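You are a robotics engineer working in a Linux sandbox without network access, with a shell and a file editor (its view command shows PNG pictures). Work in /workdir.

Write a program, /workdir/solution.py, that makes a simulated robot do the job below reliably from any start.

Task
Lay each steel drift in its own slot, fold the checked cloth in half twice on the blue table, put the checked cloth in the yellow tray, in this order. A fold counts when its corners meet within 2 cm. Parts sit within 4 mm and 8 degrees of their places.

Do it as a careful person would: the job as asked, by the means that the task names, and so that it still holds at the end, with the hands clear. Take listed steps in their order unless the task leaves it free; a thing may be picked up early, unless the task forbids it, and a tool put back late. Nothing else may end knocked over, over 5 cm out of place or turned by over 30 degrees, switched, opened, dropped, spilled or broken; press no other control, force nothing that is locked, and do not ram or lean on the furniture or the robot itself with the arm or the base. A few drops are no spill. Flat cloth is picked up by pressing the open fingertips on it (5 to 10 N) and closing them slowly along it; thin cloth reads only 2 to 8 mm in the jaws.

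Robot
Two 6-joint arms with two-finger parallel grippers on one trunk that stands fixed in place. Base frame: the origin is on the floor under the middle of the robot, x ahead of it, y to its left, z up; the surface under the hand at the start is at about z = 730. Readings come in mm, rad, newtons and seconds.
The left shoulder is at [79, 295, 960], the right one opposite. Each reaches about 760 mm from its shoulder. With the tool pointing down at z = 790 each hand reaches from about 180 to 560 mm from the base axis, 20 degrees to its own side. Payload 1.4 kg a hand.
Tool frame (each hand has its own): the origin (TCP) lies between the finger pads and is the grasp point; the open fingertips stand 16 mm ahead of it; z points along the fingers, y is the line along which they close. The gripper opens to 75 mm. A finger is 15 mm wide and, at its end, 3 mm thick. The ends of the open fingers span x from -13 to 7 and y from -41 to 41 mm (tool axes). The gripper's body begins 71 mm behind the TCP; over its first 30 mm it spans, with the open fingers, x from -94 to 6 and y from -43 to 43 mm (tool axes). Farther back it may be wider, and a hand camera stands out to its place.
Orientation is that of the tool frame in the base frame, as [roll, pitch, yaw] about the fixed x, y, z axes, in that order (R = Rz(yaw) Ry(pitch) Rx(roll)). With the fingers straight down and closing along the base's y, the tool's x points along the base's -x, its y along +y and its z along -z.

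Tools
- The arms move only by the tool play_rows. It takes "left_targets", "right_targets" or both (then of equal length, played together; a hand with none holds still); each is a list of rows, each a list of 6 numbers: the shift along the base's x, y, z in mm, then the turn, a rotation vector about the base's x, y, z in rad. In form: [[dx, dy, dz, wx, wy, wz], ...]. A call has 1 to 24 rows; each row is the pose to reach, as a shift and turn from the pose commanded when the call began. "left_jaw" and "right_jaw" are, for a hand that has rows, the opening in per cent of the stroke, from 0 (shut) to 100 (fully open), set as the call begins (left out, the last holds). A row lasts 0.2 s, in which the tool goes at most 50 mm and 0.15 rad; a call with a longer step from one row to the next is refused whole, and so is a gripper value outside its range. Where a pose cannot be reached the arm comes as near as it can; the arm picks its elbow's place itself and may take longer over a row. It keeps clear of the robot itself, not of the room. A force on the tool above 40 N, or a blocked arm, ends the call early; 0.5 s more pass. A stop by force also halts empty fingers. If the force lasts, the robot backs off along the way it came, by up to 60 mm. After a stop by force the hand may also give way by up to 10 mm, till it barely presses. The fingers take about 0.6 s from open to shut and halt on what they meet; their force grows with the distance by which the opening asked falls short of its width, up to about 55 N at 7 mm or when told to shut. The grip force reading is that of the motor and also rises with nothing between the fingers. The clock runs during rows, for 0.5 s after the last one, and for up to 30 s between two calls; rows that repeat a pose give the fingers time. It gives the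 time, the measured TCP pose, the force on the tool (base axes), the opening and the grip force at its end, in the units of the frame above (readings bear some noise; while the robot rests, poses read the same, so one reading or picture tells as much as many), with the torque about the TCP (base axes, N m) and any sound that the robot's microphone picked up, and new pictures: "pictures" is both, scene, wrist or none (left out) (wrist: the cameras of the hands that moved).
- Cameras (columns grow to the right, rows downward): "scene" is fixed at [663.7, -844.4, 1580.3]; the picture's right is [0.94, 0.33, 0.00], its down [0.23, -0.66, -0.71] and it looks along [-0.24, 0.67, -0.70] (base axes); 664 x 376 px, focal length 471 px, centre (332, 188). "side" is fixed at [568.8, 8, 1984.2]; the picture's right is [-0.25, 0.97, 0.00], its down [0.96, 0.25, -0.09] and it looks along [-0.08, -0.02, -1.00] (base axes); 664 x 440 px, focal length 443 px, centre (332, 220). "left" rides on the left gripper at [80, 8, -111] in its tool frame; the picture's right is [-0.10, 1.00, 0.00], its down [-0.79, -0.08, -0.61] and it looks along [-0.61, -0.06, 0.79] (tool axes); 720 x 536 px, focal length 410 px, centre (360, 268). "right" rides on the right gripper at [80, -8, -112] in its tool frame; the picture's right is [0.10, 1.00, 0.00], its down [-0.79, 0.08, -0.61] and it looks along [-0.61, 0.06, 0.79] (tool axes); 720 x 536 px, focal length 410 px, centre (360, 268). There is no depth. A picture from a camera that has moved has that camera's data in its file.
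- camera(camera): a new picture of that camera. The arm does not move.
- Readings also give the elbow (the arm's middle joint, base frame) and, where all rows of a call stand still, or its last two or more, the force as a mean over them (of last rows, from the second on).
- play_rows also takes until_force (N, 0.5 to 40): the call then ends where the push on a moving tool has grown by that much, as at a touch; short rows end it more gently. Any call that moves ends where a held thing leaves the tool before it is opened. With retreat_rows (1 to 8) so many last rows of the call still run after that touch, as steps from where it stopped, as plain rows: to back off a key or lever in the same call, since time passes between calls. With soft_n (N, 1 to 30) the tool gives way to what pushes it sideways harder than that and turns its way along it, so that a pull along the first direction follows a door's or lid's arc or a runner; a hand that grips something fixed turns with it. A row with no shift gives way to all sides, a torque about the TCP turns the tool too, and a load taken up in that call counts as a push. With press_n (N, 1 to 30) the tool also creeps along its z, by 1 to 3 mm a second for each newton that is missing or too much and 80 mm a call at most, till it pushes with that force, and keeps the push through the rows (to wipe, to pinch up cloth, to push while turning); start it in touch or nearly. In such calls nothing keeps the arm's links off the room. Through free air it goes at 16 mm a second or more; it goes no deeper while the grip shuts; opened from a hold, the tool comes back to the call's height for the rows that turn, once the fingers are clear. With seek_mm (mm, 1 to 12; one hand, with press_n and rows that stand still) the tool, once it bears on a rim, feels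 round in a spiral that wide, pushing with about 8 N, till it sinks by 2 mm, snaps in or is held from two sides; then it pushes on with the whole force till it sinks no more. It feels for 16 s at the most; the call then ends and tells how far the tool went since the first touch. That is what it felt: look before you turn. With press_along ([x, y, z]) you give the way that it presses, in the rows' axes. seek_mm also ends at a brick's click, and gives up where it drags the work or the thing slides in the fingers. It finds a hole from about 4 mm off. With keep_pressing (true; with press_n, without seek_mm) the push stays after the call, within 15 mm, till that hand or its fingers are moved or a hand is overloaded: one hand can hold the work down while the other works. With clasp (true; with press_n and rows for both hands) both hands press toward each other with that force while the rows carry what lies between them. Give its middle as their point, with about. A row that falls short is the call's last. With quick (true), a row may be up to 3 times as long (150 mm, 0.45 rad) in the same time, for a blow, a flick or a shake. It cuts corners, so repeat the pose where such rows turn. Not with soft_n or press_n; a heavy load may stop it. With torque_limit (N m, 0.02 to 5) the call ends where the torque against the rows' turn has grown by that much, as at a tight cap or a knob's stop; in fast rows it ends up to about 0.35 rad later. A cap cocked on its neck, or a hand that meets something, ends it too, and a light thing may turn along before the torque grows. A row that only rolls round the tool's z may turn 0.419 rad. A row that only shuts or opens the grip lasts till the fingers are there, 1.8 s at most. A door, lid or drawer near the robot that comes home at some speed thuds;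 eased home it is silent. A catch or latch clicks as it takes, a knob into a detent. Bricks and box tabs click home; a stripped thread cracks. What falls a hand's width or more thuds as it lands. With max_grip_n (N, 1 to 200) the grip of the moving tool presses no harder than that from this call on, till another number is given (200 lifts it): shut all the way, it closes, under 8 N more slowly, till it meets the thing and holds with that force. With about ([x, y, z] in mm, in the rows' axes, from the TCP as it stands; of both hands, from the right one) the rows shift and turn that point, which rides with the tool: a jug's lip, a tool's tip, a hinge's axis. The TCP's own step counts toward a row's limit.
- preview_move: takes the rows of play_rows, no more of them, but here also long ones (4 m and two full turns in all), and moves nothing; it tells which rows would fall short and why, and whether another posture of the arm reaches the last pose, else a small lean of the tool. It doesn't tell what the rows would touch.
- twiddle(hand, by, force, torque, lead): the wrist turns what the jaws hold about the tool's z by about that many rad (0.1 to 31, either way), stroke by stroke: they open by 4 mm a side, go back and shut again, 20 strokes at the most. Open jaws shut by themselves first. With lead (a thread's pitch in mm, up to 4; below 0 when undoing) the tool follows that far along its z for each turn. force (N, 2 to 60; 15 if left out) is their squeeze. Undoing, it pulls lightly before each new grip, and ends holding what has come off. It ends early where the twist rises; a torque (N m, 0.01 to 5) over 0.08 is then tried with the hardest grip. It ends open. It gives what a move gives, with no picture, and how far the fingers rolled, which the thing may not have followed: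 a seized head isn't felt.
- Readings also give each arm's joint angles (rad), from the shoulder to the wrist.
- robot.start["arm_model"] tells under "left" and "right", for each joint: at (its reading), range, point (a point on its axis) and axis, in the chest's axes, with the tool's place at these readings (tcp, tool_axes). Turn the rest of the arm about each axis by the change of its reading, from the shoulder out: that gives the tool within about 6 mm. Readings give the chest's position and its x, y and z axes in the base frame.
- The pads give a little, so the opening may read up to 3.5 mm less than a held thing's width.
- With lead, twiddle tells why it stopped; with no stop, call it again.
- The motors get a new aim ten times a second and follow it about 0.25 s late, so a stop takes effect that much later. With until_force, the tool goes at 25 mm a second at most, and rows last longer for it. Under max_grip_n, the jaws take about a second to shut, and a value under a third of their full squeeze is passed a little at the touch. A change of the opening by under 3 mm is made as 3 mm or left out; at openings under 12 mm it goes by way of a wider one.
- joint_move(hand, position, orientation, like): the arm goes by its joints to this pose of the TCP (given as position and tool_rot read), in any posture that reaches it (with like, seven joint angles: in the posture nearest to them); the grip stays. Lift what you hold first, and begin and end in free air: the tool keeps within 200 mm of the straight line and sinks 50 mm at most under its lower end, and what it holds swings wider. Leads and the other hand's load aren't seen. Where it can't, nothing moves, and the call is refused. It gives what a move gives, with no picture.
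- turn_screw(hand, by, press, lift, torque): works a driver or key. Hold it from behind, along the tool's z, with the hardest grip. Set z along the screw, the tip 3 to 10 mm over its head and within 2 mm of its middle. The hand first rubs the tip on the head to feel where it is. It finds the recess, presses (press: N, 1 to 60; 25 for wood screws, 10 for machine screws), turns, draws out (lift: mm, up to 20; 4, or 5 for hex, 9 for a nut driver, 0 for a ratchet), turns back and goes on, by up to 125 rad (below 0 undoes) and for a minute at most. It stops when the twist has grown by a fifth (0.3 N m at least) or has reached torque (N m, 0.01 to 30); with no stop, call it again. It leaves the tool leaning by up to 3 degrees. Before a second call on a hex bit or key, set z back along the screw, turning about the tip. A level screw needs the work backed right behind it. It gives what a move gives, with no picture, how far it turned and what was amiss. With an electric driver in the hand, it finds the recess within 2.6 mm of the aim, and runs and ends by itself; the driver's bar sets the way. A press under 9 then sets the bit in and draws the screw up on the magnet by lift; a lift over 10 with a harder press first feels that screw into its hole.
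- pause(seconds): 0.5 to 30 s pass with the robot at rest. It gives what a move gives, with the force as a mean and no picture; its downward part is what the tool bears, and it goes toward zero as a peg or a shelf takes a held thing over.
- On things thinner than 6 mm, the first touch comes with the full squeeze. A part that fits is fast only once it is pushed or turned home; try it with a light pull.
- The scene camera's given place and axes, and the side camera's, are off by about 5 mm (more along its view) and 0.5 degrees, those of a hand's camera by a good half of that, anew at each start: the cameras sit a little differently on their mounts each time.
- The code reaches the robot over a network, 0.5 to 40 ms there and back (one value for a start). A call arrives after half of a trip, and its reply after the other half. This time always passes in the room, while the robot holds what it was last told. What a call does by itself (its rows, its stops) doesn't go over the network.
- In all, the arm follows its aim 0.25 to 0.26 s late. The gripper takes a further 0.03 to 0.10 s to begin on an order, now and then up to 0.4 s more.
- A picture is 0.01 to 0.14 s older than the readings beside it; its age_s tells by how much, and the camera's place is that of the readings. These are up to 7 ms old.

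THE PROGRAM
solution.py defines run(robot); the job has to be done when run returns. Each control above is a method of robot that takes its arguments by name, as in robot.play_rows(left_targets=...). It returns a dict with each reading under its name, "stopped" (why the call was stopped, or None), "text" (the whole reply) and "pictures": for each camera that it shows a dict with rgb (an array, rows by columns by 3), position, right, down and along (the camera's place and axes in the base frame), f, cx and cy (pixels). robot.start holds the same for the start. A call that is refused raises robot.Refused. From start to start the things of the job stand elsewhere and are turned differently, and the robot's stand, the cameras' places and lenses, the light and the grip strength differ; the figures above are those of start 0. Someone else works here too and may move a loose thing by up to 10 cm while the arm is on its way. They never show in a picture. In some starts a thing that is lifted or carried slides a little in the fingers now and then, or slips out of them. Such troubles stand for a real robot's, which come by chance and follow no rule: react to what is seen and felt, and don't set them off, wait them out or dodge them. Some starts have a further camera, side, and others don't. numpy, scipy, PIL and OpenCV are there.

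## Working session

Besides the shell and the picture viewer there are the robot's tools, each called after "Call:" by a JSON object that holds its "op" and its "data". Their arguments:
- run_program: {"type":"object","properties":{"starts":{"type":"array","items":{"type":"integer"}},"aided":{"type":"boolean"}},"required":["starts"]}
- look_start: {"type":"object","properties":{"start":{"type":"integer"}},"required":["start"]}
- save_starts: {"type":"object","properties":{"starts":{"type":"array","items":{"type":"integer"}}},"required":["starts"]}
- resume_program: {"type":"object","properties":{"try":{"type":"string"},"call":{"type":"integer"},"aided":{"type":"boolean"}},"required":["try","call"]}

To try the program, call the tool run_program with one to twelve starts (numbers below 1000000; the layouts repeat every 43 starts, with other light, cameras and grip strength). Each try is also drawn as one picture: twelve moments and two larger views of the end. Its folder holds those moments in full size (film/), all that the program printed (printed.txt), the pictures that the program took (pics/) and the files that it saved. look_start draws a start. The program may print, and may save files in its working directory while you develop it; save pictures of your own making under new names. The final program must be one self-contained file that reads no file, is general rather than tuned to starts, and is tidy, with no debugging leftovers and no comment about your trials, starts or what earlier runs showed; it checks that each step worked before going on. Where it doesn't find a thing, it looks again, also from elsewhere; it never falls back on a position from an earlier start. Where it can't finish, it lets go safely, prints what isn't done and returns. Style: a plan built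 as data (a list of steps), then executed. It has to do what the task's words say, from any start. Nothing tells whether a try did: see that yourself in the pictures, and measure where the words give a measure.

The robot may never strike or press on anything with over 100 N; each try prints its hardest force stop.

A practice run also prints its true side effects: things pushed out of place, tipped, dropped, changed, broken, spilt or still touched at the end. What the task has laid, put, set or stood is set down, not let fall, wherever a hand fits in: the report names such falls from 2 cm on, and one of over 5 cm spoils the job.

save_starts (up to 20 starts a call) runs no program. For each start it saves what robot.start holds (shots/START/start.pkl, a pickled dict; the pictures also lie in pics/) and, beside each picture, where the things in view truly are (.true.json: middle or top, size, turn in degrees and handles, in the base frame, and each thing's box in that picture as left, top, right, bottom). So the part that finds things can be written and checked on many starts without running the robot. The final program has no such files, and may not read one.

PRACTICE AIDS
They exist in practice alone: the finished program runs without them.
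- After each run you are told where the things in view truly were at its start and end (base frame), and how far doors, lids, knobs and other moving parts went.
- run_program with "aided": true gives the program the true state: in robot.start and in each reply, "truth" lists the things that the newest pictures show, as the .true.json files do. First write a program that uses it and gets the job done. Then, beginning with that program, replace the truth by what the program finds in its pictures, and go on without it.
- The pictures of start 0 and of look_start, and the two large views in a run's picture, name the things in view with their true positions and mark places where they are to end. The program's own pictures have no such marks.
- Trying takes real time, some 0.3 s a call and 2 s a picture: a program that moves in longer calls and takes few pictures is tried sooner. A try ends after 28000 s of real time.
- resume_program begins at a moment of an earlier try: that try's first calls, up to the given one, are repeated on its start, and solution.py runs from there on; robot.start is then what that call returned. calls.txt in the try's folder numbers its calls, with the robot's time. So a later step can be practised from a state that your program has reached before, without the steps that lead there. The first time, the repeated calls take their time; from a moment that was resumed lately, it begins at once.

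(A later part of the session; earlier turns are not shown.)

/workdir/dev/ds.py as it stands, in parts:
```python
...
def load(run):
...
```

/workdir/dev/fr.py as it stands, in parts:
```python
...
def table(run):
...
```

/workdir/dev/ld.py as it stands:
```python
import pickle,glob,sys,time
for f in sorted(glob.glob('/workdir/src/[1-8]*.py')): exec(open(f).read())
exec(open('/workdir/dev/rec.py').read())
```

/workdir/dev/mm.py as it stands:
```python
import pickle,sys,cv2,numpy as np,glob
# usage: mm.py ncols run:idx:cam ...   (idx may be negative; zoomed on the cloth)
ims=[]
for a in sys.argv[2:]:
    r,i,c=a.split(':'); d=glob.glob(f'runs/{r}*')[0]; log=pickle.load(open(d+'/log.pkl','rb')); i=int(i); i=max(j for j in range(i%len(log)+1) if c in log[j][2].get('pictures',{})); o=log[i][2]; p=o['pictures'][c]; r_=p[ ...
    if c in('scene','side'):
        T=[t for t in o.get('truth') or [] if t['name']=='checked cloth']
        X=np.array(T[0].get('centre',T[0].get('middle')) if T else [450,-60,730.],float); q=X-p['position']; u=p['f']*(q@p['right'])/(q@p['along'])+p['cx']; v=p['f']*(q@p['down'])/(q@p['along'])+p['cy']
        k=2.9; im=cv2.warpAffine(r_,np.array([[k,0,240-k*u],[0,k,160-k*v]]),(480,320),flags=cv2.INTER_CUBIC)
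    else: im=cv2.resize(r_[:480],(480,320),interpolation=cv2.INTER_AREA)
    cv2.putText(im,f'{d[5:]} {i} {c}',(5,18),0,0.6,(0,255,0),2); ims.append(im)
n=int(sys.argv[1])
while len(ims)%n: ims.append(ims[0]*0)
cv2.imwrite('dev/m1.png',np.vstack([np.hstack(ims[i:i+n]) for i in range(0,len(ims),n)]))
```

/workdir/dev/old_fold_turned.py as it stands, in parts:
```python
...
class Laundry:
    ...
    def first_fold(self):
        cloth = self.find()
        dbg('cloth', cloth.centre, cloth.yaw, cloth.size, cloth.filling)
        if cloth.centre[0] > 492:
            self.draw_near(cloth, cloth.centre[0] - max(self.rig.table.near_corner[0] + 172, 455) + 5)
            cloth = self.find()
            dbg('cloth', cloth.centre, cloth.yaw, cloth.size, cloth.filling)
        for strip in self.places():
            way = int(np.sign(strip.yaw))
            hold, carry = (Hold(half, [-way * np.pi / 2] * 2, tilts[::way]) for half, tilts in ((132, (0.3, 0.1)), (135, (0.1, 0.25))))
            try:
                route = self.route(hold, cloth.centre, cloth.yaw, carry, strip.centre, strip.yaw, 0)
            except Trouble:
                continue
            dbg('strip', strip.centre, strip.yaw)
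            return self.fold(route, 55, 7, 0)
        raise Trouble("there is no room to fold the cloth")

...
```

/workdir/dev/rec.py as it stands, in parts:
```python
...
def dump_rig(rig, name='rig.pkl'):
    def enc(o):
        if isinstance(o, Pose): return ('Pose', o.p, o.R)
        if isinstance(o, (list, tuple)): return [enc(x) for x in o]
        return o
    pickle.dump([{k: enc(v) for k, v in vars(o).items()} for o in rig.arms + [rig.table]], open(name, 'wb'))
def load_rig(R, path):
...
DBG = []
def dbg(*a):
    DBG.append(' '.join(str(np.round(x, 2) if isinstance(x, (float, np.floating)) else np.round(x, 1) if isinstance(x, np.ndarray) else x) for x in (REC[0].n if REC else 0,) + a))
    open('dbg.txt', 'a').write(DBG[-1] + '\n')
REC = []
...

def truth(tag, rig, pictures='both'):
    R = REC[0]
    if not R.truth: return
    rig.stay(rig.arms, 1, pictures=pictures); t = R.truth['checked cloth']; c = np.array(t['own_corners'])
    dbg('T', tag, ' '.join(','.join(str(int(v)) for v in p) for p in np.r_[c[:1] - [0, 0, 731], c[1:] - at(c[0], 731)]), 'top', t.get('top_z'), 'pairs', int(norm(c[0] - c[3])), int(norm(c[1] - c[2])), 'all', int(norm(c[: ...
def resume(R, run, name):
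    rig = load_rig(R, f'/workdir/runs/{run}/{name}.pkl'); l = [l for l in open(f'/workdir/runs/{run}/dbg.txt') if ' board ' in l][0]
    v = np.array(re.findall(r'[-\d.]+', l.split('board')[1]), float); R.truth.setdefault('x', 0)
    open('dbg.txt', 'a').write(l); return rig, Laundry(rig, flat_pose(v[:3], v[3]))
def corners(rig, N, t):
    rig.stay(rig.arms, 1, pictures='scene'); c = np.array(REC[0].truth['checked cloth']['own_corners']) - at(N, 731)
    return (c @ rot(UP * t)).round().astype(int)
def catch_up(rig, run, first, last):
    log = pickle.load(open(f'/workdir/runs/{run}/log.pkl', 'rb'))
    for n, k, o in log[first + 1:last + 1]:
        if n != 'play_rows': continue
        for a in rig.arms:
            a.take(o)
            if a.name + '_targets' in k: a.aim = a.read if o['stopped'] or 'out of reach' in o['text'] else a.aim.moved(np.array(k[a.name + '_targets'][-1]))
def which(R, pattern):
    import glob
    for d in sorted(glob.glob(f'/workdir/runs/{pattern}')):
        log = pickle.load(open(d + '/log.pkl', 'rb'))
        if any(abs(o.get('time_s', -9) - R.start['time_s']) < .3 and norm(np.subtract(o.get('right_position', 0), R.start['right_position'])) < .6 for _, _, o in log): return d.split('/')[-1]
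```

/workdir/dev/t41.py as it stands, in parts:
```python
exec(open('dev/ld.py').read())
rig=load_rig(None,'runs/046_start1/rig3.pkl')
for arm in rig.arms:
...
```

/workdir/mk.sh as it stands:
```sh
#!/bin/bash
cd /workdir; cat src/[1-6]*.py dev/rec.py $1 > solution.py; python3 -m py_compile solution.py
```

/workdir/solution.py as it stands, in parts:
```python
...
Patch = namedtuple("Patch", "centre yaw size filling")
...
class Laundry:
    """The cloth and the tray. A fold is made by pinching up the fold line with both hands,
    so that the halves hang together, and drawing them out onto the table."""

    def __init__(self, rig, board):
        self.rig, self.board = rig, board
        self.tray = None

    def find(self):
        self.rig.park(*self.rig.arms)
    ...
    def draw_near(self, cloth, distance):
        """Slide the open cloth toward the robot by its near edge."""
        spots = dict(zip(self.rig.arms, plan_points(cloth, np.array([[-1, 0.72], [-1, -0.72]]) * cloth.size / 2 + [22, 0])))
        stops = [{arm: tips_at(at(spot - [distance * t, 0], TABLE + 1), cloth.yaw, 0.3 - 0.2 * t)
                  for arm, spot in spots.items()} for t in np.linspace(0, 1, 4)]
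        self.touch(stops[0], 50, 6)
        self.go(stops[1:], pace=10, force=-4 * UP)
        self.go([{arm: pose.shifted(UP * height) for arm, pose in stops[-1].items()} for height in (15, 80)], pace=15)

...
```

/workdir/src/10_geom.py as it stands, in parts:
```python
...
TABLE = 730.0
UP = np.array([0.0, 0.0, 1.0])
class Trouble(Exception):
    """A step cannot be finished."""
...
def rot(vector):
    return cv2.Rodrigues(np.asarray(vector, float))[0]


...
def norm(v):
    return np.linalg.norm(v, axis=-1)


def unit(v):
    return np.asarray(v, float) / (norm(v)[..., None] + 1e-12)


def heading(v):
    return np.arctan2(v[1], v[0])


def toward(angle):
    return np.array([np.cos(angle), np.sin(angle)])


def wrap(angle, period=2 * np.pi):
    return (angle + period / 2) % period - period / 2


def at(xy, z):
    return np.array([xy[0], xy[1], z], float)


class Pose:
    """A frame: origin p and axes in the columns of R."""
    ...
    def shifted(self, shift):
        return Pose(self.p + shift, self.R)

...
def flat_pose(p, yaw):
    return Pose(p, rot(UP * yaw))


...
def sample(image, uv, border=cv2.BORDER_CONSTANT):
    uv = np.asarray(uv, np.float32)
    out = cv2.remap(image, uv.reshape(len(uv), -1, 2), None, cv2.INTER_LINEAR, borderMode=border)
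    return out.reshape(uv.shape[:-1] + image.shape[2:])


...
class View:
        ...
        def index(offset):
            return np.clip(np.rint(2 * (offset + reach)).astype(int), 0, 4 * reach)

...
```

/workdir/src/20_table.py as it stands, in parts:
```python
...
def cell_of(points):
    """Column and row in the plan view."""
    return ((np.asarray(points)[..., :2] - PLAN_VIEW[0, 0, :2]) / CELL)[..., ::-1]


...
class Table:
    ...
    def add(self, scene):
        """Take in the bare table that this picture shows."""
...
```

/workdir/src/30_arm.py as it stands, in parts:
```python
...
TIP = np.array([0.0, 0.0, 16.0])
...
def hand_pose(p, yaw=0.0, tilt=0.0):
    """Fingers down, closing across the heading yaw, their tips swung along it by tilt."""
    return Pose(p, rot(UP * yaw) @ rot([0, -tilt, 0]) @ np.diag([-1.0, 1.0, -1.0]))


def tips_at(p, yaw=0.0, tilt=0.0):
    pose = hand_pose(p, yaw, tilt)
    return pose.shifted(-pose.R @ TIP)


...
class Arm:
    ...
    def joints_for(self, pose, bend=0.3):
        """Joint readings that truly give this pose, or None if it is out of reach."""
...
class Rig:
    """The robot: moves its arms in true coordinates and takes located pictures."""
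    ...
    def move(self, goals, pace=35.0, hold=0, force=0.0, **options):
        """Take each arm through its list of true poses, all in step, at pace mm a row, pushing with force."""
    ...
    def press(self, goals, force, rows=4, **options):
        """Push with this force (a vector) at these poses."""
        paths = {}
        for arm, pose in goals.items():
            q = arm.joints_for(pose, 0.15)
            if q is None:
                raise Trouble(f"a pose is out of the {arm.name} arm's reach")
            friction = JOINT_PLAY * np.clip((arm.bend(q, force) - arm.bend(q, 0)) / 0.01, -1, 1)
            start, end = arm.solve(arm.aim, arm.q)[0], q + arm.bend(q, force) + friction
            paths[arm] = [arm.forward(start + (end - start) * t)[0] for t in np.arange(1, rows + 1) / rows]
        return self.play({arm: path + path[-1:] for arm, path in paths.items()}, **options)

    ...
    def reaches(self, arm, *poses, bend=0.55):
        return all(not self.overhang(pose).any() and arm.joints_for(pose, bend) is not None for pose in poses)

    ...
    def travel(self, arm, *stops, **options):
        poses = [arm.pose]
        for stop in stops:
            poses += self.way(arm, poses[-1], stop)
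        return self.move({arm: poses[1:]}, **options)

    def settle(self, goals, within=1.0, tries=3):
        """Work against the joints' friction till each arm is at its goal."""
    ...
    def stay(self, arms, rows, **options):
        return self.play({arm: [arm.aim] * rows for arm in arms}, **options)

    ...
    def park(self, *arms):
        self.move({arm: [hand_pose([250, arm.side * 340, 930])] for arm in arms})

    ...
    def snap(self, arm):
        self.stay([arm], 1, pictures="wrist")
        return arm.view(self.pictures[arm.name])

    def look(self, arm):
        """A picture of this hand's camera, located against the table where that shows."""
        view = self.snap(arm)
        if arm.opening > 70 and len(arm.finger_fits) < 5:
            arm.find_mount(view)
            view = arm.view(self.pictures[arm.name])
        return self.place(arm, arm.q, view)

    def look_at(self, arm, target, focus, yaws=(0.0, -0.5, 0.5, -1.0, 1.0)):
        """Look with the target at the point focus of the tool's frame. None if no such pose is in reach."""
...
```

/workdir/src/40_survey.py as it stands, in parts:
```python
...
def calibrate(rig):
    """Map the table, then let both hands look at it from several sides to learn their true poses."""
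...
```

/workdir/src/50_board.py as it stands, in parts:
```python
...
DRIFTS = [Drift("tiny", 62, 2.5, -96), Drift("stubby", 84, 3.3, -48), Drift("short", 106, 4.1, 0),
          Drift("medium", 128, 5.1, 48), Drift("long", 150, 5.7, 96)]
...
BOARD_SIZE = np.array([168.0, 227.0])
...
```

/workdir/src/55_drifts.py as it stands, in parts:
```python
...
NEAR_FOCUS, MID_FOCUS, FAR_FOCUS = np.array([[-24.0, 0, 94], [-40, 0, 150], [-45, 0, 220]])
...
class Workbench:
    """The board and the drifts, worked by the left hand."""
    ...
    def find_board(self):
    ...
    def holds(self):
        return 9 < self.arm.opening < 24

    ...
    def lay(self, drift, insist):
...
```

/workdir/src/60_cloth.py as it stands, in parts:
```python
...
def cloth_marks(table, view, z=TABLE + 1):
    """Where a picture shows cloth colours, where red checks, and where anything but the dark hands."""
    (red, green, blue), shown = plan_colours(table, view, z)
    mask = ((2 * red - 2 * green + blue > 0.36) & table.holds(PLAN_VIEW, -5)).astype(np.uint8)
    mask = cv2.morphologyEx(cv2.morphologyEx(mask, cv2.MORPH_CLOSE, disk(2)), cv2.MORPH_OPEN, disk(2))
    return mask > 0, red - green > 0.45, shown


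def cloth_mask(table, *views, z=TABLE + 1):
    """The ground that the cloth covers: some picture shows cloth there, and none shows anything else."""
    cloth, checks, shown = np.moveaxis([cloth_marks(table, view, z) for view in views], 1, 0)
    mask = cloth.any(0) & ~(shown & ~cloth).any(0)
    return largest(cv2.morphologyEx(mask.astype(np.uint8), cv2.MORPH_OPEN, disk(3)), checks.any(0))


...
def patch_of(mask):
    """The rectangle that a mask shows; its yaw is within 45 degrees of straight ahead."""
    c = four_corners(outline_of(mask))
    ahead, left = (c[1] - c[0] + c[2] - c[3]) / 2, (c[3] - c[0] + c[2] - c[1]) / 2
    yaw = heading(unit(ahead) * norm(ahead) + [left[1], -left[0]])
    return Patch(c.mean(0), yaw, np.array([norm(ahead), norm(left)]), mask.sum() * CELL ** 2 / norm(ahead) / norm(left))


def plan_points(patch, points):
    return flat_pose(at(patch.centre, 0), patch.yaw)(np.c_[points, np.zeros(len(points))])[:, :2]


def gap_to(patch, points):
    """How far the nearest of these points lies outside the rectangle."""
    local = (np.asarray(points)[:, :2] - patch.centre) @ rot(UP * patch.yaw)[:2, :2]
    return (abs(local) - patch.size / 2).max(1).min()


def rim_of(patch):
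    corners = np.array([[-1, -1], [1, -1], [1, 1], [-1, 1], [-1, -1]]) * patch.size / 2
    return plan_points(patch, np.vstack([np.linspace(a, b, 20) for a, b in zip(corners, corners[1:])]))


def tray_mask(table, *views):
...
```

```bash
cd /workdir; cat > src/65_fold.py <<'E'


# ---------------------------------------------------------------- folding

X = dict(W1=40, F1=10, stretch=4, pull=10, short=36, bias=20, lean2=0.09, W2=50)
LIFT = [(0, 0, 70, 0.1), (0.15, 0, 185, 0.35), (1, 100, 185, 0.45), (1, 100, 165, 0.45)]
LAY_DOWN = [(0, 120, 0.45), (-55, 50, 0.5), (-78, 14, 0.6)]
LEAVE = [(-105, 30, 0.6), (-105, 110, 0.2)]
RELEASES = [(0, 0.45), (0, 0.25), (0.1, 0.25), (0.1, 0.05), (0.2, 0.05), (0.3, 0.0), (0.3, -0.2)]
STRIP = np.array([CLOTH / 2, CLOTH])


def leaning(p, yaw, tilt, way, lean):
    """A hand with its fingertips at p, swung toward the heading way by lean."""
    R = rot(at(toward(way - np.pi / 2), 0) * lean) @ hand_pose(p, yaw, tilt).R
    return Pose(p - R @ TIP, R)


class Track(namedtuple("Track", "start way")):
    """A line on the table, along which the fingers close."""

    def point(self, along, aside=0.0):
        return self.start + along * toward(self.way) + aside * toward(self.way + np.pi / 2)

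    def hand(self, along, height, lean=0.0, tilt=0.0):
        return leaning(at(self.point(along), TABLE + height), wrap(self.way + np.pi / 2, np.pi), tilt, self.way, lean)


def hem_track(patch, side, bias):
    """The track that enters a patch at its left end (side 1) or its right one, bias beyond the middle."""
    return Track(plan_points(patch, [[bias, side * patch.size[1] / 2]])[0], patch.yaw - side * np.pi / 2)


class Laundry:
    """The cloth and the tray."""

    def __init__(self, rig, board):
        self.rig, self.table = rig, rig.table
        self.board = Patch(board.p[:2], board.yaw, BOARD_SIZE, 1)
        self.tray = None

    def views(self, *looks):
        """The scene, and a look by each of these arms at its spot."""
        rig, views = self.rig, []
        for arm, spot in looks:
            views.append(rig.look_at(arm, at(spot, TABLE), FAR_FOCUS))
            rig.park(arm)
        rig.park(*rig.arms)
        scene = rig.scene()
        self.table.add(scene)
        return [scene] + [view for view in views if view]

    def find(self, close=True):
        rough = patch_of(cloth_mask(self.table, *self.views()))
        if not close:
            return rough
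        spots = plan_points(rough, [[0, 0.4 * rough.size[1]], [0, -0.4 * rough.size[1]]])
        cloth = patch_of(cloth_mask(self.table, *self.views(*zip(self.rig.arms, spots))))
        dbg('cloth', *rough, '|', *cloth)
        return cloth

    def find_tray(self):
        rough = patch_of(tray_mask(self.table, *self.views()))
        self.tray = patch_of(tray_mask(self.table, *self.views((self.rig.right, rough.centre))))
        dbg('tray', *rough, '|', *self.tray)

    def pair(self, centre, yaw, along, height, lean=0.0, half=132):
        """The two hands facing each other, on a line across the heading yaw."""
        poses = {}
        changes = itertools.product((0, 0.12, -0.12), (0, 0.1, 0.2, 0.3), (0, 0.15, -0.15, -0.3) if lean else (0,))
        for arm, change in itertools.product(self.rig.arms, sorted(changes, key=lambda c: norm(np.multiply(c, [2, 1, 1])))):
            if arm not in poses:
                p = at(Track(centre, yaw).point(along, arm.side * half), TABLE + 1 + height)
                pose = leaning(p, yaw - arm.side * np.pi / 2 + change[0], 0.3 + change[1], yaw, lean + change[2])
                if self.rig.reaches(arm, pose, bend=0.4):
                    poses[arm] = pose
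        if len(poses) < 2:
            raise Trouble("the cloth is out of reach")
        return poses

    def go(self, stops, **options):
        return self.rig.move({arm: [stop[arm] for stop in stops] for arm in stops[0]}, **options)

    def hover(self, goals, opening):
        """Open the hands above these poses. Returns their pictures."""
        middle, views = np.mean([pose.p for pose in goals.values()], 0), []
        for arm, pose in goals.items():
            above = pose.shifted(UP * 65 + 25 * unit(pose.p - middle))
            if not self.rig.reaches(arm, above, bend=0.4):
                above = above.shifted(20 * unit(at(arm.points[0] - pose.p, 0)))
            self.rig.travel(arm, above, jaw=opening, max_grip_n=200)
            views.append(self.rig.look(arm))
        return views

    def touch(self, goals, force):
        """Come down and press the fingertips on at these poses."""
        def raised(height):
            return {arm: pose.shifted(UP * height) for arm, pose in goals.items()}

        self.go([raised(30), raised(12)], pace=20, hold=1)
        self.rig.settle(raised(12), 1.5, 2)
        self.rig.press(goals, -UP * (force - 2), rows=5)

    def draw_near(self, cloth, distance):
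        """Slide the open cloth toward the robot by its near edge."""
        spots = dict(zip(self.rig.arms, plan_points(cloth, np.array([[-1, 0.72], [-1, -0.72]]) * cloth.size / 2 + [22, 0])))
        stops = [{arm: tips_at(at(spot - [distance * t, 0], TABLE + 1), cloth.yaw, 0.3 - 0.2 * t)
                  for arm, spot in spots.items()} for t in np.linspace(0, 1, 4)]
        self.hover(stops[0], 50)
        self.touch(stops[0], 6)
        self.go(stops[1:], pace=10, force=-4 * UP)
        self.go([{arm: pose.shifted(UP * height) for arm, pose in stops[-1].items()} for height in (15, 80)], pace=15)

    def can_carry(self, arm, strip, release, bend):
        track = hem_track(strip, 1, X['bias'])
        tilt, lean = release
        end = strip.size[1] - X['short']
        return self.rig.reaches(arm, track.hand(end + 25, 25, -lean, tilt), track.hand(16, 10, X['lean2']),
                                track.hand(end, 10, -lean, tilt), bend=bend)

    def place_for_strip(self):
        """Where to lay the once folded cloth so that it is in reach for all that follows."""
        places = [Patch(np.array([x, y]), yaw, STRIP, 1) for x in range(360, 480, 15) for y in range(-170, 180, 12)
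                  for yaw in np.arange(-0.48, 0.61, 0.12)]
        board, tray = rim_of(self.board), rim_of(self.tray)
        places = [place for place in places if self.table.holds(rim_of(place), 15).all()
                  and gap_to(Patch(plan_points(place, [[15, 8]])[0], place.yaw, STRIP + [30, 16], 1), board) > 10
                  and gap_to(Patch(plan_points(place, [[0, -12]])[0], place.yaw, STRIP + [0, 24], 1), tray) > 12]
        places.sort(key=lambda place: abs(place.yaw) * 200 + abs(place.centre[0] - 430)
                    - min(gap_to(place, board), gap_to(place, tray), 55))
        near = {arm: [place for place in places
                      if norm(plan_points(place, [[20, 142], [20, -140]]) - arm.points[0][:2]).max() < 590]
                for arm in self.rig.arms}
        for release, arm in itertools.product(RELEASES, self.rig.arms[::-1]):
            for place in near[arm]:
                if self.can_carry(arm, place, release, 0.75) and self.rig.reaches(
                        self.rig.right, hem_track(place, -1, X['bias']).hand(16, 10, 0.17), bend=0.8):
                    try:
                        for row in LAY_DOWN[::-1] + LEAVE + [LIFT[2][1:]]:
                            self.pair(place.centre, place.yaw, *row)
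                    except Trouble:
                        continue
                    dbg('place', arm.name, release, place.centre, place.yaw)
                    return place
        raise Trouble("there is no room to fold the cloth")

    def first_fold(self):
        rig = self.rig
        self.find_tray()
        cloth = self.find(False)
        if cloth.centre[0] > 492:
            self.draw_near(cloth, cloth.centre[0] - max(self.table.near_corner[0] + 172, 455) + 5)
        cloth = self.find()
        place = self.place_for_strip()
        pinch = self.pair(cloth.centre, cloth.yaw, 0, 0, half=130)
        taut = 132 + X['pull']
        up = [self.pair(cloth.centre + (place.centre - cloth.centre) * t, cloth.yaw + (place.yaw - cloth.yaw) * t, *row, taut)
              for t, *row in LIFT]
        down = [self.pair(place.centre, place.yaw, *row, taut) for row in LAY_DOWN]
        off = [self.pair(place.centre, place.yaw, *row) for row in LAY_DOWN[-1:] + LEAVE]
        self.hover(pinch, X['W1'])
        self.touch(pinch, 5)
        outward = at(toward(cloth.yaw + np.pi / 2), 0)
        rig.press(pinch, {arm: -3 * UP + X['stretch'] * arm.side * outward for arm in rig.arms})
        rig.press(pinch, {arm: (2 - X['F1']) * UP + 2 * arm.side * outward for arm in rig.arms}, rows=3)
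        truth('pressed', rig)
        rig.stay(rig.arms, 8, jaw=0, max_grip_n=60)
        truth('pinched', rig)
        self.go(up[:1], pace=12)
        self.go(up[1:], pace=15, hold=3)
        truth('hanging', rig)
        self.go(down, pace=145, quick=True)
        self.go(off[:1])
        rig.stay(rig.arms, 4, jaw=20)
        self.go(off[1:], pace=15)

    def cover_of(self, view, track, along, aside):
        """The share of cloth that a picture shows at each distance along a track."""
        cloth, _, shown = cloth_marks(self.table, view, TABLE + 2)
        cells = cell_of([[track.point(a, b) for b in aside] for a in along])
        return sample((cloth & shown).astype(np.float32), cells).sum(1) / (sample(shown.astype(np.float32), cells).sum(1) + 0.1)

    def scoop(self, arm, track, lean, opening=50):
        """Take all layers by their hems: one finger scrapes along the table while the other draws them up it."""
        rig, far = self.rig, np.sign(toward(track.way + np.pi / 2)[0])
        middle, height = opening / 2 - 9, 1 + opening / 2 * lean
        view, = self.hover({arm: track.hand(middle, height, lean)}, opening)
        along = np.arange(-24, 25)
        shift = 24.5 - self.cover_of(view, track, along, range(-12, 13, 3)).sum()
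        track = Track(track.point(shift), track.way)
        self.touch({arm: track.hand(middle, height, lean)}, 12)
        rig.stay([arm], 12, jaw=0, max_grip_n=7, pictures='wrist')
        j = [arm.opening]
        middle = (arm.pose(TIP)[:2] - track.start) @ toward(track.way)
        rig.press({arm: track.hand(middle, height, lean)}, -UP)
        rig.stay([arm], 3)
        j.append(arm.opening)
        rig.stay([arm], 3, jaw=0, max_grip_n=40, pictures='wrist')
        rig.move({arm: [track.hand(middle + 8, 25, lean), track.hand(middle + 30, 52), track.hand(60, 70)]}, pace=12)
        view = rig.snap(arm)
        left = self.cover_of(view, track, range(-14, 10, 2), far * np.arange(0, 50, 4))
        dbg('scoop', arm.name, 'shift', shift, 'middle', middle, 'jaw', *j, arm.opening, 'left', left.max())
        truth('scooped', rig)
        return track

    def second_fold(self):
        rig = self.rig
        strip = self.find()
        arm, (tilt, lean) = next((arm, release) for release in RELEASES for arm in rig.arms[::-1]
                                 if self.can_carry(arm, strip, release, 0.45))
        dbg('release', arm.name, tilt, lean)
        track = hem_track(strip, 1, X['bias'])
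        end = track.point(strip.size[1] - X['short'])
        self.scoop(arm, track, X['lean2'], X['W2'])
        goal = Track(end, track.way)
        arc = [(-165, 105, 0.2), (-95, 105, 0.5), (-40, 68, 1), (-7, 30, 1), (0, 13, 1)]
        rig.move({arm: [goal.hand(along, height, -lean * t, tilt * t) for along, height, t in arc]}, pace=15)
        truth('landed', rig)
        rig.stay([arm], 4, jaw=40)
        rig.move({arm: [goal.hand(along, height, -lean, tilt) for along, height in ((25, 18), (32, 50), (10, 110))]}, pace=12)

    def put_away(self):
        rig, arm = self.rig, self.rig.right
        self.find_tray()
        packet = self.find()
        track = self.scoop(arm, hem_track(packet, -1, X['bias']), 0.17)
        bed = Track(plan_points(self.tray, [[X['bias'], -44]])[0], self.tray.yaw + np.pi / 2)
        tilt = next(tilt for tilt in np.arange(0, 0.7, 0.05) if rig.reaches(arm, bed.hand(-20, 70, 0.2, tilt), bed.hand(-20, 10, 0.2, tilt)))
        way = bed.way + np.clip(wrap(heading(track.point(60) - bed.point(110)) - bed.way), -0.5, 0.5)
        stops = [Track(track.point(20), (way + track.way) / 2).hand(0, 95, 0.1, tilt / 2),
                 Track(bed.point(110), (way + bed.way) / 2).hand(0, 95, 0.2, tilt)]
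        rig.move({arm: stops + [bed.hand(along, height, 0.2, tilt) for along, height in ((55, 68), (10, 30), (0, 15))]}, pace=15)
        truth('laid', rig)
        rig.stay([arm], 4, jaw=45)
        rig.move({arm: [bed.hand(along, height, 0.2, tilt) for along, height in ((-20, 22), (-22, 60), (0, 120))]}, pace=12)
E
python3 - <<'E'
s=open('/workdir/src/30_arm.py').read()
s=s.replace('''        """Push with this force (a vector) at these poses."""
        paths = {}
        for arm, pose in goals.items():
''','''        """Push at these poses with this force: a vector, or one for each arm."""
        paths, forces = {}, force if isinstance(force, dict) else dict.fromkeys(goals, force)
        for arm, pose in goals.items():
            force = forces[arm]
''')
open('/workdir/src/30_arm.py','w').write(s)
E
cat dev/lay.py | head -20; python3 dev/lay.py | head -3
```

```text
import json,numpy as np
for s in range(43):
    T={}
    for c in('scene','side'):
        for t in json.load(open(f'shots/{s}/pics/000_{c}.true.json'))['things']: T[t['name']]=t
    C=np.array(T['checked cloth']['own_corners']); d=C[2]-C[1]; tr=T['yellow tray']
    print(s,'tab',[int(v) for v in T['blue table']['top'][:2]],'cl',[int(v) for v in C.mean(0)[:2]],round(np.degrees(np.arctan2(d[1],d[0]))),'tr',[int(v) for v in tr.get('centre',tr.get('top'))[:2]],end=' | ' if s%3<2 else '\n')
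0 tab [545, -15] cl [494, -94] 8 tr [422, -390] | 1 tab [545, 35] cl [487, -34] 7 tr [429, -353] | 2 tab [595, -15] cl [518, -72] 8 tr [495, -387]
3 tab [545, 35] cl [437, -30] 9 tr [479, -329] | 4 tab [595, 35] cl [516, -30] 11 tr [560, -338] | 5 tab [545, -15] cl [521, -91] 6 tr [504, -377]
6 tab [545, -15] cl [487, -84] 7 tr [534, -403] | 7 tab [545, 35] cl [450, -38] 3 tr [461, -355] | 8 tab [595, 35] cl [564, -28] 2 tr [587, -342]
```

```bash
cd /workdir; cat > dev/t42.py <<'E'
exec(open('dev/ld.py').read())
import json
from multiprocessing import Pool
def one(s):
    global dbg
    rig=load_rig(None,'runs/046_start1/rig3.pkl'); T={}
    for c in('scene','side'):
        for t in json.load(open(f'shots/{s}/pics/000_{c}.true.json'))['things']: T[t['name']]=t
    tc=np.array(T['blue table']['top'][:2]); rig.table.far_corner=tc+[290,500]; rig.table.near_corner=tc-[290,500]
    C=Laundry(rig,flat_pose(at(tc+[35,255],746),0)); tr=T['yellow tray']; k=[k for k in tr if 'turn' in k or 'yaw' in k][0]
    C.tray=Patch(np.array(tr.get('centre',tr.get('top'))[:2]),wrap(np.radians(tr[k]),np.pi/2),np.array([225,225.]),1)
    out=[]; dbg=lambda *a: out.extend(a[1:]); t=time.time()
    try: C.place_for_strip()
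    except Trouble as e: out=[e]
    return (tuple(tc.astype(int).tolist()), f'{s}:{out[0][0]}{out[1]}{out[2].tolist()}{out[3]:.2f} {time.time()-t:.0f}s'.replace(' ','') if len(out)>1 else f'{s}:NONE')
with Pool(8) as p: r=p.map(one,range(43))
for k in sorted({a for a,b in r}): print(k,*[b for a,b in r if a==k][:4])
E
nproc; time OMP_NUM_THREADS=1 OPENBLAS_NUM_THREADS=1 python3 dev/t42.py
```

```text
2
(495, -15) 18:NONE
(495, 35) 14:l(0.3,0.0)[390,-2]-0.24121s 17:l(0.3,0.0)[390,-2]-0.24131s 19:l(0.3,0.0)[390,-2]-0.2422s 21:l(0.3,-0.2)[375,-2]-0.1253s
(495, 85) 34:l(0.2,0.05)[390,46]-0.1293s
(545, -65) 23:r(0,0.45)[390,-134]0.005s
(545, -15) 0:l(0,0.25)[375,142]0.0047s 5:l(0,0.25)[375,142]0.0036s 6:l(0,0.25)[375,142]0.0056s 22:l(0,0.25)[375,142]0.0067s
(545, 35) 1:l(0,0.25)[375,142]0.0055s 3:l(0,0.25)[375,142]0.0036s 7:l(0,0.25)[375,142]0.0056s 9:r(0,0.45)[375,-122]-0.1244s
(545, 85) 20:r(0,0.45)[375,-110]0.0012s 35:l(0,0.25)[375,142]0.0017s 38:l(0,0.25)[375,142]0.0035s
(595, -65) 15:l(0.1,0.25)[405,142]0.0057s 32:l(0.1,0.25)[405,142]0.0043s
(595, -15) 2:l(0,0.25)[405,178]0.0028s 10:l(0,0.25)[405,178]0.0035s 12:l(0,0.25)[405,178]0.0022s 40:l(0,0.25)[405,178]0.0031s
(595, 35) 4:l(0,0.25)[405,178]0.0019s 8:l(0,0.25)[405,178]0.0029s 11:l(0,0.25)[405,178]0.0019s 13:l(0,0.25)[405,178]0.0030s
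(595, 85) 33:l(0,0.25)[405,178]0.0018s
real	5m8.036s
user	9m30.512s
sys	0m0.324s
```

```bash
cd /workdir; python3 - <<'E'
s=open('src/65_fold.py').read()
a=s.index('    def place_for_strip'); b=s.index('    def first_fold')
s=s[:a]+'''    def place_for_strip(self):
        """Where to lay the once folded cloth so that it is in easy reach for all that follows."""
        left, right = (arm.points[0][:2] for arm in self.rig.arms)
        board, tray, places = rim_of(self.board), rim_of(self.tray), []
        for x, y, yaw in itertools.product(range(350, 480, 10), range(-150, 200, 10), np.arange(-0.4, 0.65, 0.1)):
            place = Patch(np.array([x, y]), yaw, STRIP, 1)
            take, leave, hem, *ends = plan_points(place, [[64, 142], [64, -125], [64, -142], [-78, 132], [-78, -132]])
            corners = plan_points(place, np.array([[-1, -1], [-1, 1], [1, -1]]) * STRIP / 2)
            if min(ends[0][0], ends[1][0]) < 272 or not self.table.holds(corners, 15).all():
                continue
            room = min(gap_to(Patch(plan_points(place, [[10, 8]])[0], yaw, STRIP + [20, 16], 1), board),
                       gap_to(place, tray) - 22, hem[1] - tray[:, 1].max() - 30)
            stretch = min(max(norm(take - left) + 15, norm(leave - left) + 20), norm(take - right) + 15)
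            stretch = max(stretch, norm(hem - right) - 10, 490)
            if room > 8:
                places.append((stretch + 30 * abs(yaw) + 0.1 * abs(x - 430) - 0.3 * min(room, 30), place))
        for cost, place in sorted(places, key=lambda entry: entry[0])[:40]:
            try:
                for row in LEAVE + LAY_DOWN + [LIFT[2][1:]]:
                    self.pair(place.centre, place.yaw, *row)
            except Trouble:
                continue
            dbg('place', cost, place.centre, place.yaw)
            return place
        raise Trouble("there is no room to fold the cloth")

    def carrier(self, strip):
        """The arm that can make the second fold, and the tilt and lean with which it can let go."""
        track, end = hem_track(strip, 1, X['bias']), strip.size[1] - X['short']
        for (tilt, lean), arm in itertools.product(RELEASES, self.rig.arms):
            if self.rig.reaches(arm, track.hand(16, 10, X['lean2']), track.hand(end + 25, 25, -lean, tilt),
                                track.hand(end - 40, 70, -lean, tilt), bend=0.4):
                return arm, tilt, lean
        raise Trouble("the once folded cloth is out of reach")

'''+s[b:]
a=s.index('    def can_carry'); b=s.index('    def place_for_strip'); s=s[:a]+s[b:]
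a=s.index('        arm, (tilt, lean) = next'); b=s.index("        dbg('release'"); s=s[:a]+"        arm, tilt, lean = self.carrier(strip)\n"+s[b:]
s=s.replace("(0, 0.15, -0.15, -0.3) if lean","(0, 0.15, -0.15, -0.3, -0.45) if lean").replace("LEAVE = [(-105, 30, 0.6), (-105, 110, 0.2)]","LEAVE = [(-98, 32, 0.6), (-98, 110, 0.2)]")
open('src/65_fold.py','w').write(s)
s=open('dev/t42.py').read()
s=s.replace("try: C.place_for_strip()","try: p=C.place_for_strip(); a,ti,l=C.carrier(p); q=rig.right.joints_for(hem_track(p,-1,20).hand(16,10,0.17),0.1); out+=[a.name[0],ti,l,q is not None and round(q[2],1)]")
s=s.replace("{out[0][0]}{out[1]}{out[2].tolist()}{out[3]:.2f} {time.time()-t:.0f}s","{out[0]:.0f}{out[1].tolist()}{out[2]:.1f}{out[3]}{out[4]},{out[5]}b{out[6]}").replace("Pool(8)","Pool(2)")
open('dev/t42.py','w').write(s)
E
time OMP_NUM_THREADS=1 OPENBLAS_NUM_THREADS=1 python3 dev/t42.py
```

```text
(495, -15) 18:525[350,-80]-0.0r0,0.45b2.0
(495, 35) 14:563[350,-30]-0.0l0.3,-0.2b1.9 17:555[350,-40]-0.0l0.3,-0.2b1.9 19:562[350,-30]-0.0l0.3,-0.2b1.9 21:578[350,-10]-0.0l0.3,0.0b1.9
(495, 85) 34:547[350,40]-0.0l0.1,0.05b1.8
(545, -65) 23:488[360,130]-0.0l0,0.25b1.5
(545, -15) 0:488[370,150]-0.0l0,0.25b1.4 5:488[370,150]-0.0l0,0.25b1.4 6:488[370,150]-0.0l0,0.25b1.4 22:488[370,150]-0.0l0,0.25b1.4
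(545, 35) 1:488[370,150]-0.0l0,0.25b1.4 3:488[370,150]-0.0l0,0.25b1.4 7:488[370,150]-0.0l0,0.25b1.4 9:488[370,150]-0.0l0,0.25b1.4
(545, 85) 20:488[370,150]-0.0l0,0.25b1.4 35:488[370,150]-0.0l0,0.25b1.4 38:488[370,150]-0.0l0,0.25b1.4
(595, -65) 15:508[400,140]-0.0l0,0.25b1.2 32:508[400,140]-0.0l0,0.25b1.2
(595, -15) 2:498[400,160]-0.0l0,0.25b1.1 10:498[400,160]-0.0l0,0.25b1.1 12:498[400,160]-0.0l0,0.25b1.1 40:498[400,160]-0.0l0,0.25b1.1
(595, 35) 4:498[400,160]-0.0l0,0.25b1.1 8:498[400,160]-0.0l0,0.25b1.1 11:498[400,160]-0.0l0,0.25b1.1 13:498[400,160]-0.0l0,0.25b1.1
(595, 85) 33:498[400,160]-0.0l0,0.25b1.1
real	0m34.717s
user	1m1.915s
sys	0m0.196s
```

```bash
cd /workdir; python3 - <<'E'
s=open('src/65_fold.py').read()
s=s.replace("[[10, 8]])[0], yaw, STRIP + [20, 16]","[[4, 8]])[0], yaw, STRIP + [8, 16]").replace("if room > 8:","if room > 4:").replace("(1, 100, 185, 0.45), (1, 100, 165, 0.45)","(1, 95, 185, 0.45), (1, 85, 163, 0.45)")
open('src/65_fold.py','w').write(s)
s=open('dev/rec.py').read()
s+='''
def truth(tag, rig, pictures='both'):
    R = REC[0]
    if not R.truth: return
    rig.stay(rig.arms, 1, pictures=pictures); t = R.truth['checked cloth']; c = np.array(t['own_corners'])
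    rel = lambda v: ','.join(str(int(x)) for x in v); worst = int(norm(c[:, None] - c).max())
    if tag in ('fold1', 'hanging'): dbg('T', tag, 'L', rel(c[3] - c[0]), 'R', rel(c[2] - c[1]), 'top', int(t['top_z'] - 730), 'jaws', *[a.opening for a in rig.arms])
    elif tag in ('fold2', 'end'): dbg('T', tag, *[rel((c[i] - c[1])[:2]) for i in (2, 3, 0)], 'ALL', worst, 'top', int(t['top_z'] - 730))
    else: dbg('t', tag, *[rel(p - [0, 0, 731]) for p in c], 'jaws', *[a.opening for a in rig.arms])
def cloth_job(rig, C, first=0):
    import traceback
    try:
        for i, (step, tag) in list(enumerate(((C.first_fold, 'fold1'), (C.second_fold, 'fold2'), (C.put_away, 'end'))))[first:]:
            step(); rig.park(*rig.arms); truth(tag, rig); dump_rig(rig, f'rig{i + 3}.pkl')
    except Exception as e: dbg('T', 'FAILED', repr(e)); open('dbg.txt', 'a').write(traceback.format_exc())
    print(*[l for l in DBG if ' T ' in l or ' scoop ' in l], sep='\\n')
'''
open('dev/rec.py','w').write(s)
E
cat > dev/e24.py <<'E'
def go(R):
    rig = Rig(R); calibrate(rig); dump_rig(rig); B = Workbench(rig); B.find_board(); dbg('board', B.board.p, B.board.yaw)
    try:
        for insist in (False, True):
            for d in DRIFTS[::-1]: B.lay(d, insist)
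    except Trouble as e: dbg('T', 'FAILED', e)
    rig.park(*rig.arms); dump_rig(rig, 'rig2.pkl'); dbg('done')
    cloth_job(rig, Laundry(rig, B.board))
E
cat > dev/e25.py <<'E'
def go(R):
    run = which(R, '025_start*'); rig, C = resume(R, run, 'rig2'); cloth_job(rig, C)
E
./mk.sh dev/e25.py
```

```text
(no output)
```

Call:
{"op": "resume_program", "data": {"try": "025_start1", "call": 146, "aided": true}}

```text
start 1: the program ran to its end; ended at 396 s after 95 calls; force stops 0; side effects: none; picture: runs/064_start1/film.png
truly, at the start (base frame, mm): long drift middle [380.0, 444.0, 738.0], turned -85.0 degrees; medium drift middle [303.0, 175.0, 738.0], turned 106.0 degrees; short drift middle [384.0, 268.0, 738.0], turned -103.0 degrees; stubby drift middle [452.0, 263.0, 738.0], turned 90.0 degrees; tiny drift middle [380.0, 159.0, 738.0], turned 161.0 degrees; checked cloth middle [485.0, -35.0, 731.0], its own corners [[312.0, 103.0, 731.0], [350.0, -210.0, 731.0], [662.0, -173.0, 731.0], [625.0, 141.0, 731.0]], 100% lying open; blue table top [545.0, 35.0, 730.0], turned -90.0 degrees; yellow tray top [429.0, -353.0, 734.0], turned -86.0 degrees; yellow tray middle [429.0, -353.0, 745.0], turned -86.0 degrees
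truly, at the end (base frame, mm): long drift middle [579.0, 385.0, 754.0], turned -180.0 degrees; medium drift middle [579.0, 338.0, 754.0], turned 180.0 degrees; short drift middle [579.0, 290.0, 754.0], turned 0.0 degrees; stubby drift middle [579.0, 241.0, 754.0], turned 0.0 degrees; tiny drift middle [579.0, 193.0, 754.0], turned -179.0 degrees; checked cloth middle [446.0, 156.0, 746.0], its own corners [[518.0, 110.0, 751.0], [452.0, 70.0, 731.0], [470.0, 55.0, 731.0], [498.0, 208.0, 747.0]], 21% lying open; blue table top [545.0, 35.0, 730.0], turned -90.0 degrees; yellow tray top [429.0, -353.0, 734.0], turned -86.0 degrees; yellow tray middle [429.0, -353.0, 745.0], turned -86.0 degrees
  STOP 43 stopped in row 24 (right hand): the held thing left the tool; the commanded pose is now the measured one
44 T hanging L 57,-72,-23 R 14,-17,0 top 172 jaws 2.0 0.3
50 T fold1 L 58,-89,20 R 18,-14,0 top 50 jaws 19.7 20.4
71 scoop left shift -7.05 middle 14.07 jaw 2.4 2.0 2.0 left 0.0
78 T fold2 18,-15 46,138 66,40 ALL 156 top 54
95 T FAILED Trouble("a pose is out of the right arm's reach")
```

```bash
cd /workdir; cat runs/064_start1/dbg.txt | head -14 | cut -c1-170; python3 dev/mm.py 3 064:38:left 064:38:right 064:40:left 064:40:right 064:44:scene 064:50:scene
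```

```text
26 board [590.6 284.2 746. ] -0.01
7 tray [ 436.9 -359.8] 0.06 [220.7 223.2] 1.01 | [ 435.2 -359.8] 0.06 [217.5 222.8] 1.01
28 cloth [455.3 -41.5] 0.12 [318.7 315.5] 1.01 | [455.1 -41.6] 0.12 [318.4 310.7] 1.01
28 place 486.0 [380 160] -0.0
39 t pressed 274,98,0 316,-218,0 629,-176,0 587,139,0 jaws 39.8 39.8
41 t pinched 301,104,0 334,-214,0 622,-173,0 568,142,0 jaws 3.1 2.7
44 T hanging L 57,-72,-23 R 14,-17,0 top 172 jaws 2.0 0.3
50 T fold1 L 58,-89,20 R 18,-14,0 top 50 jaws 19.7 20.4
60 cloth [397.  229.3] 0.48 [116.  296.5] 0.94 | [398.4 228.7] 0.48 [107.9 295.1] 0.91
60 release left 0 0.25
71 scoop left shift -7.05 middle 14.07 jaw 2.4 2.0 2.0 left 0.0
72 t scooped 369,334,86 439,103,0 458,89,0 420,304,34 jaws 2.0 74.5
74 t landed 475,145,30 439,99,0 456,85,0 472,241,17 jaws 1.7 74.5
78 T fold2 18,-15 46,138 66,40 ALL 156 top 54
```

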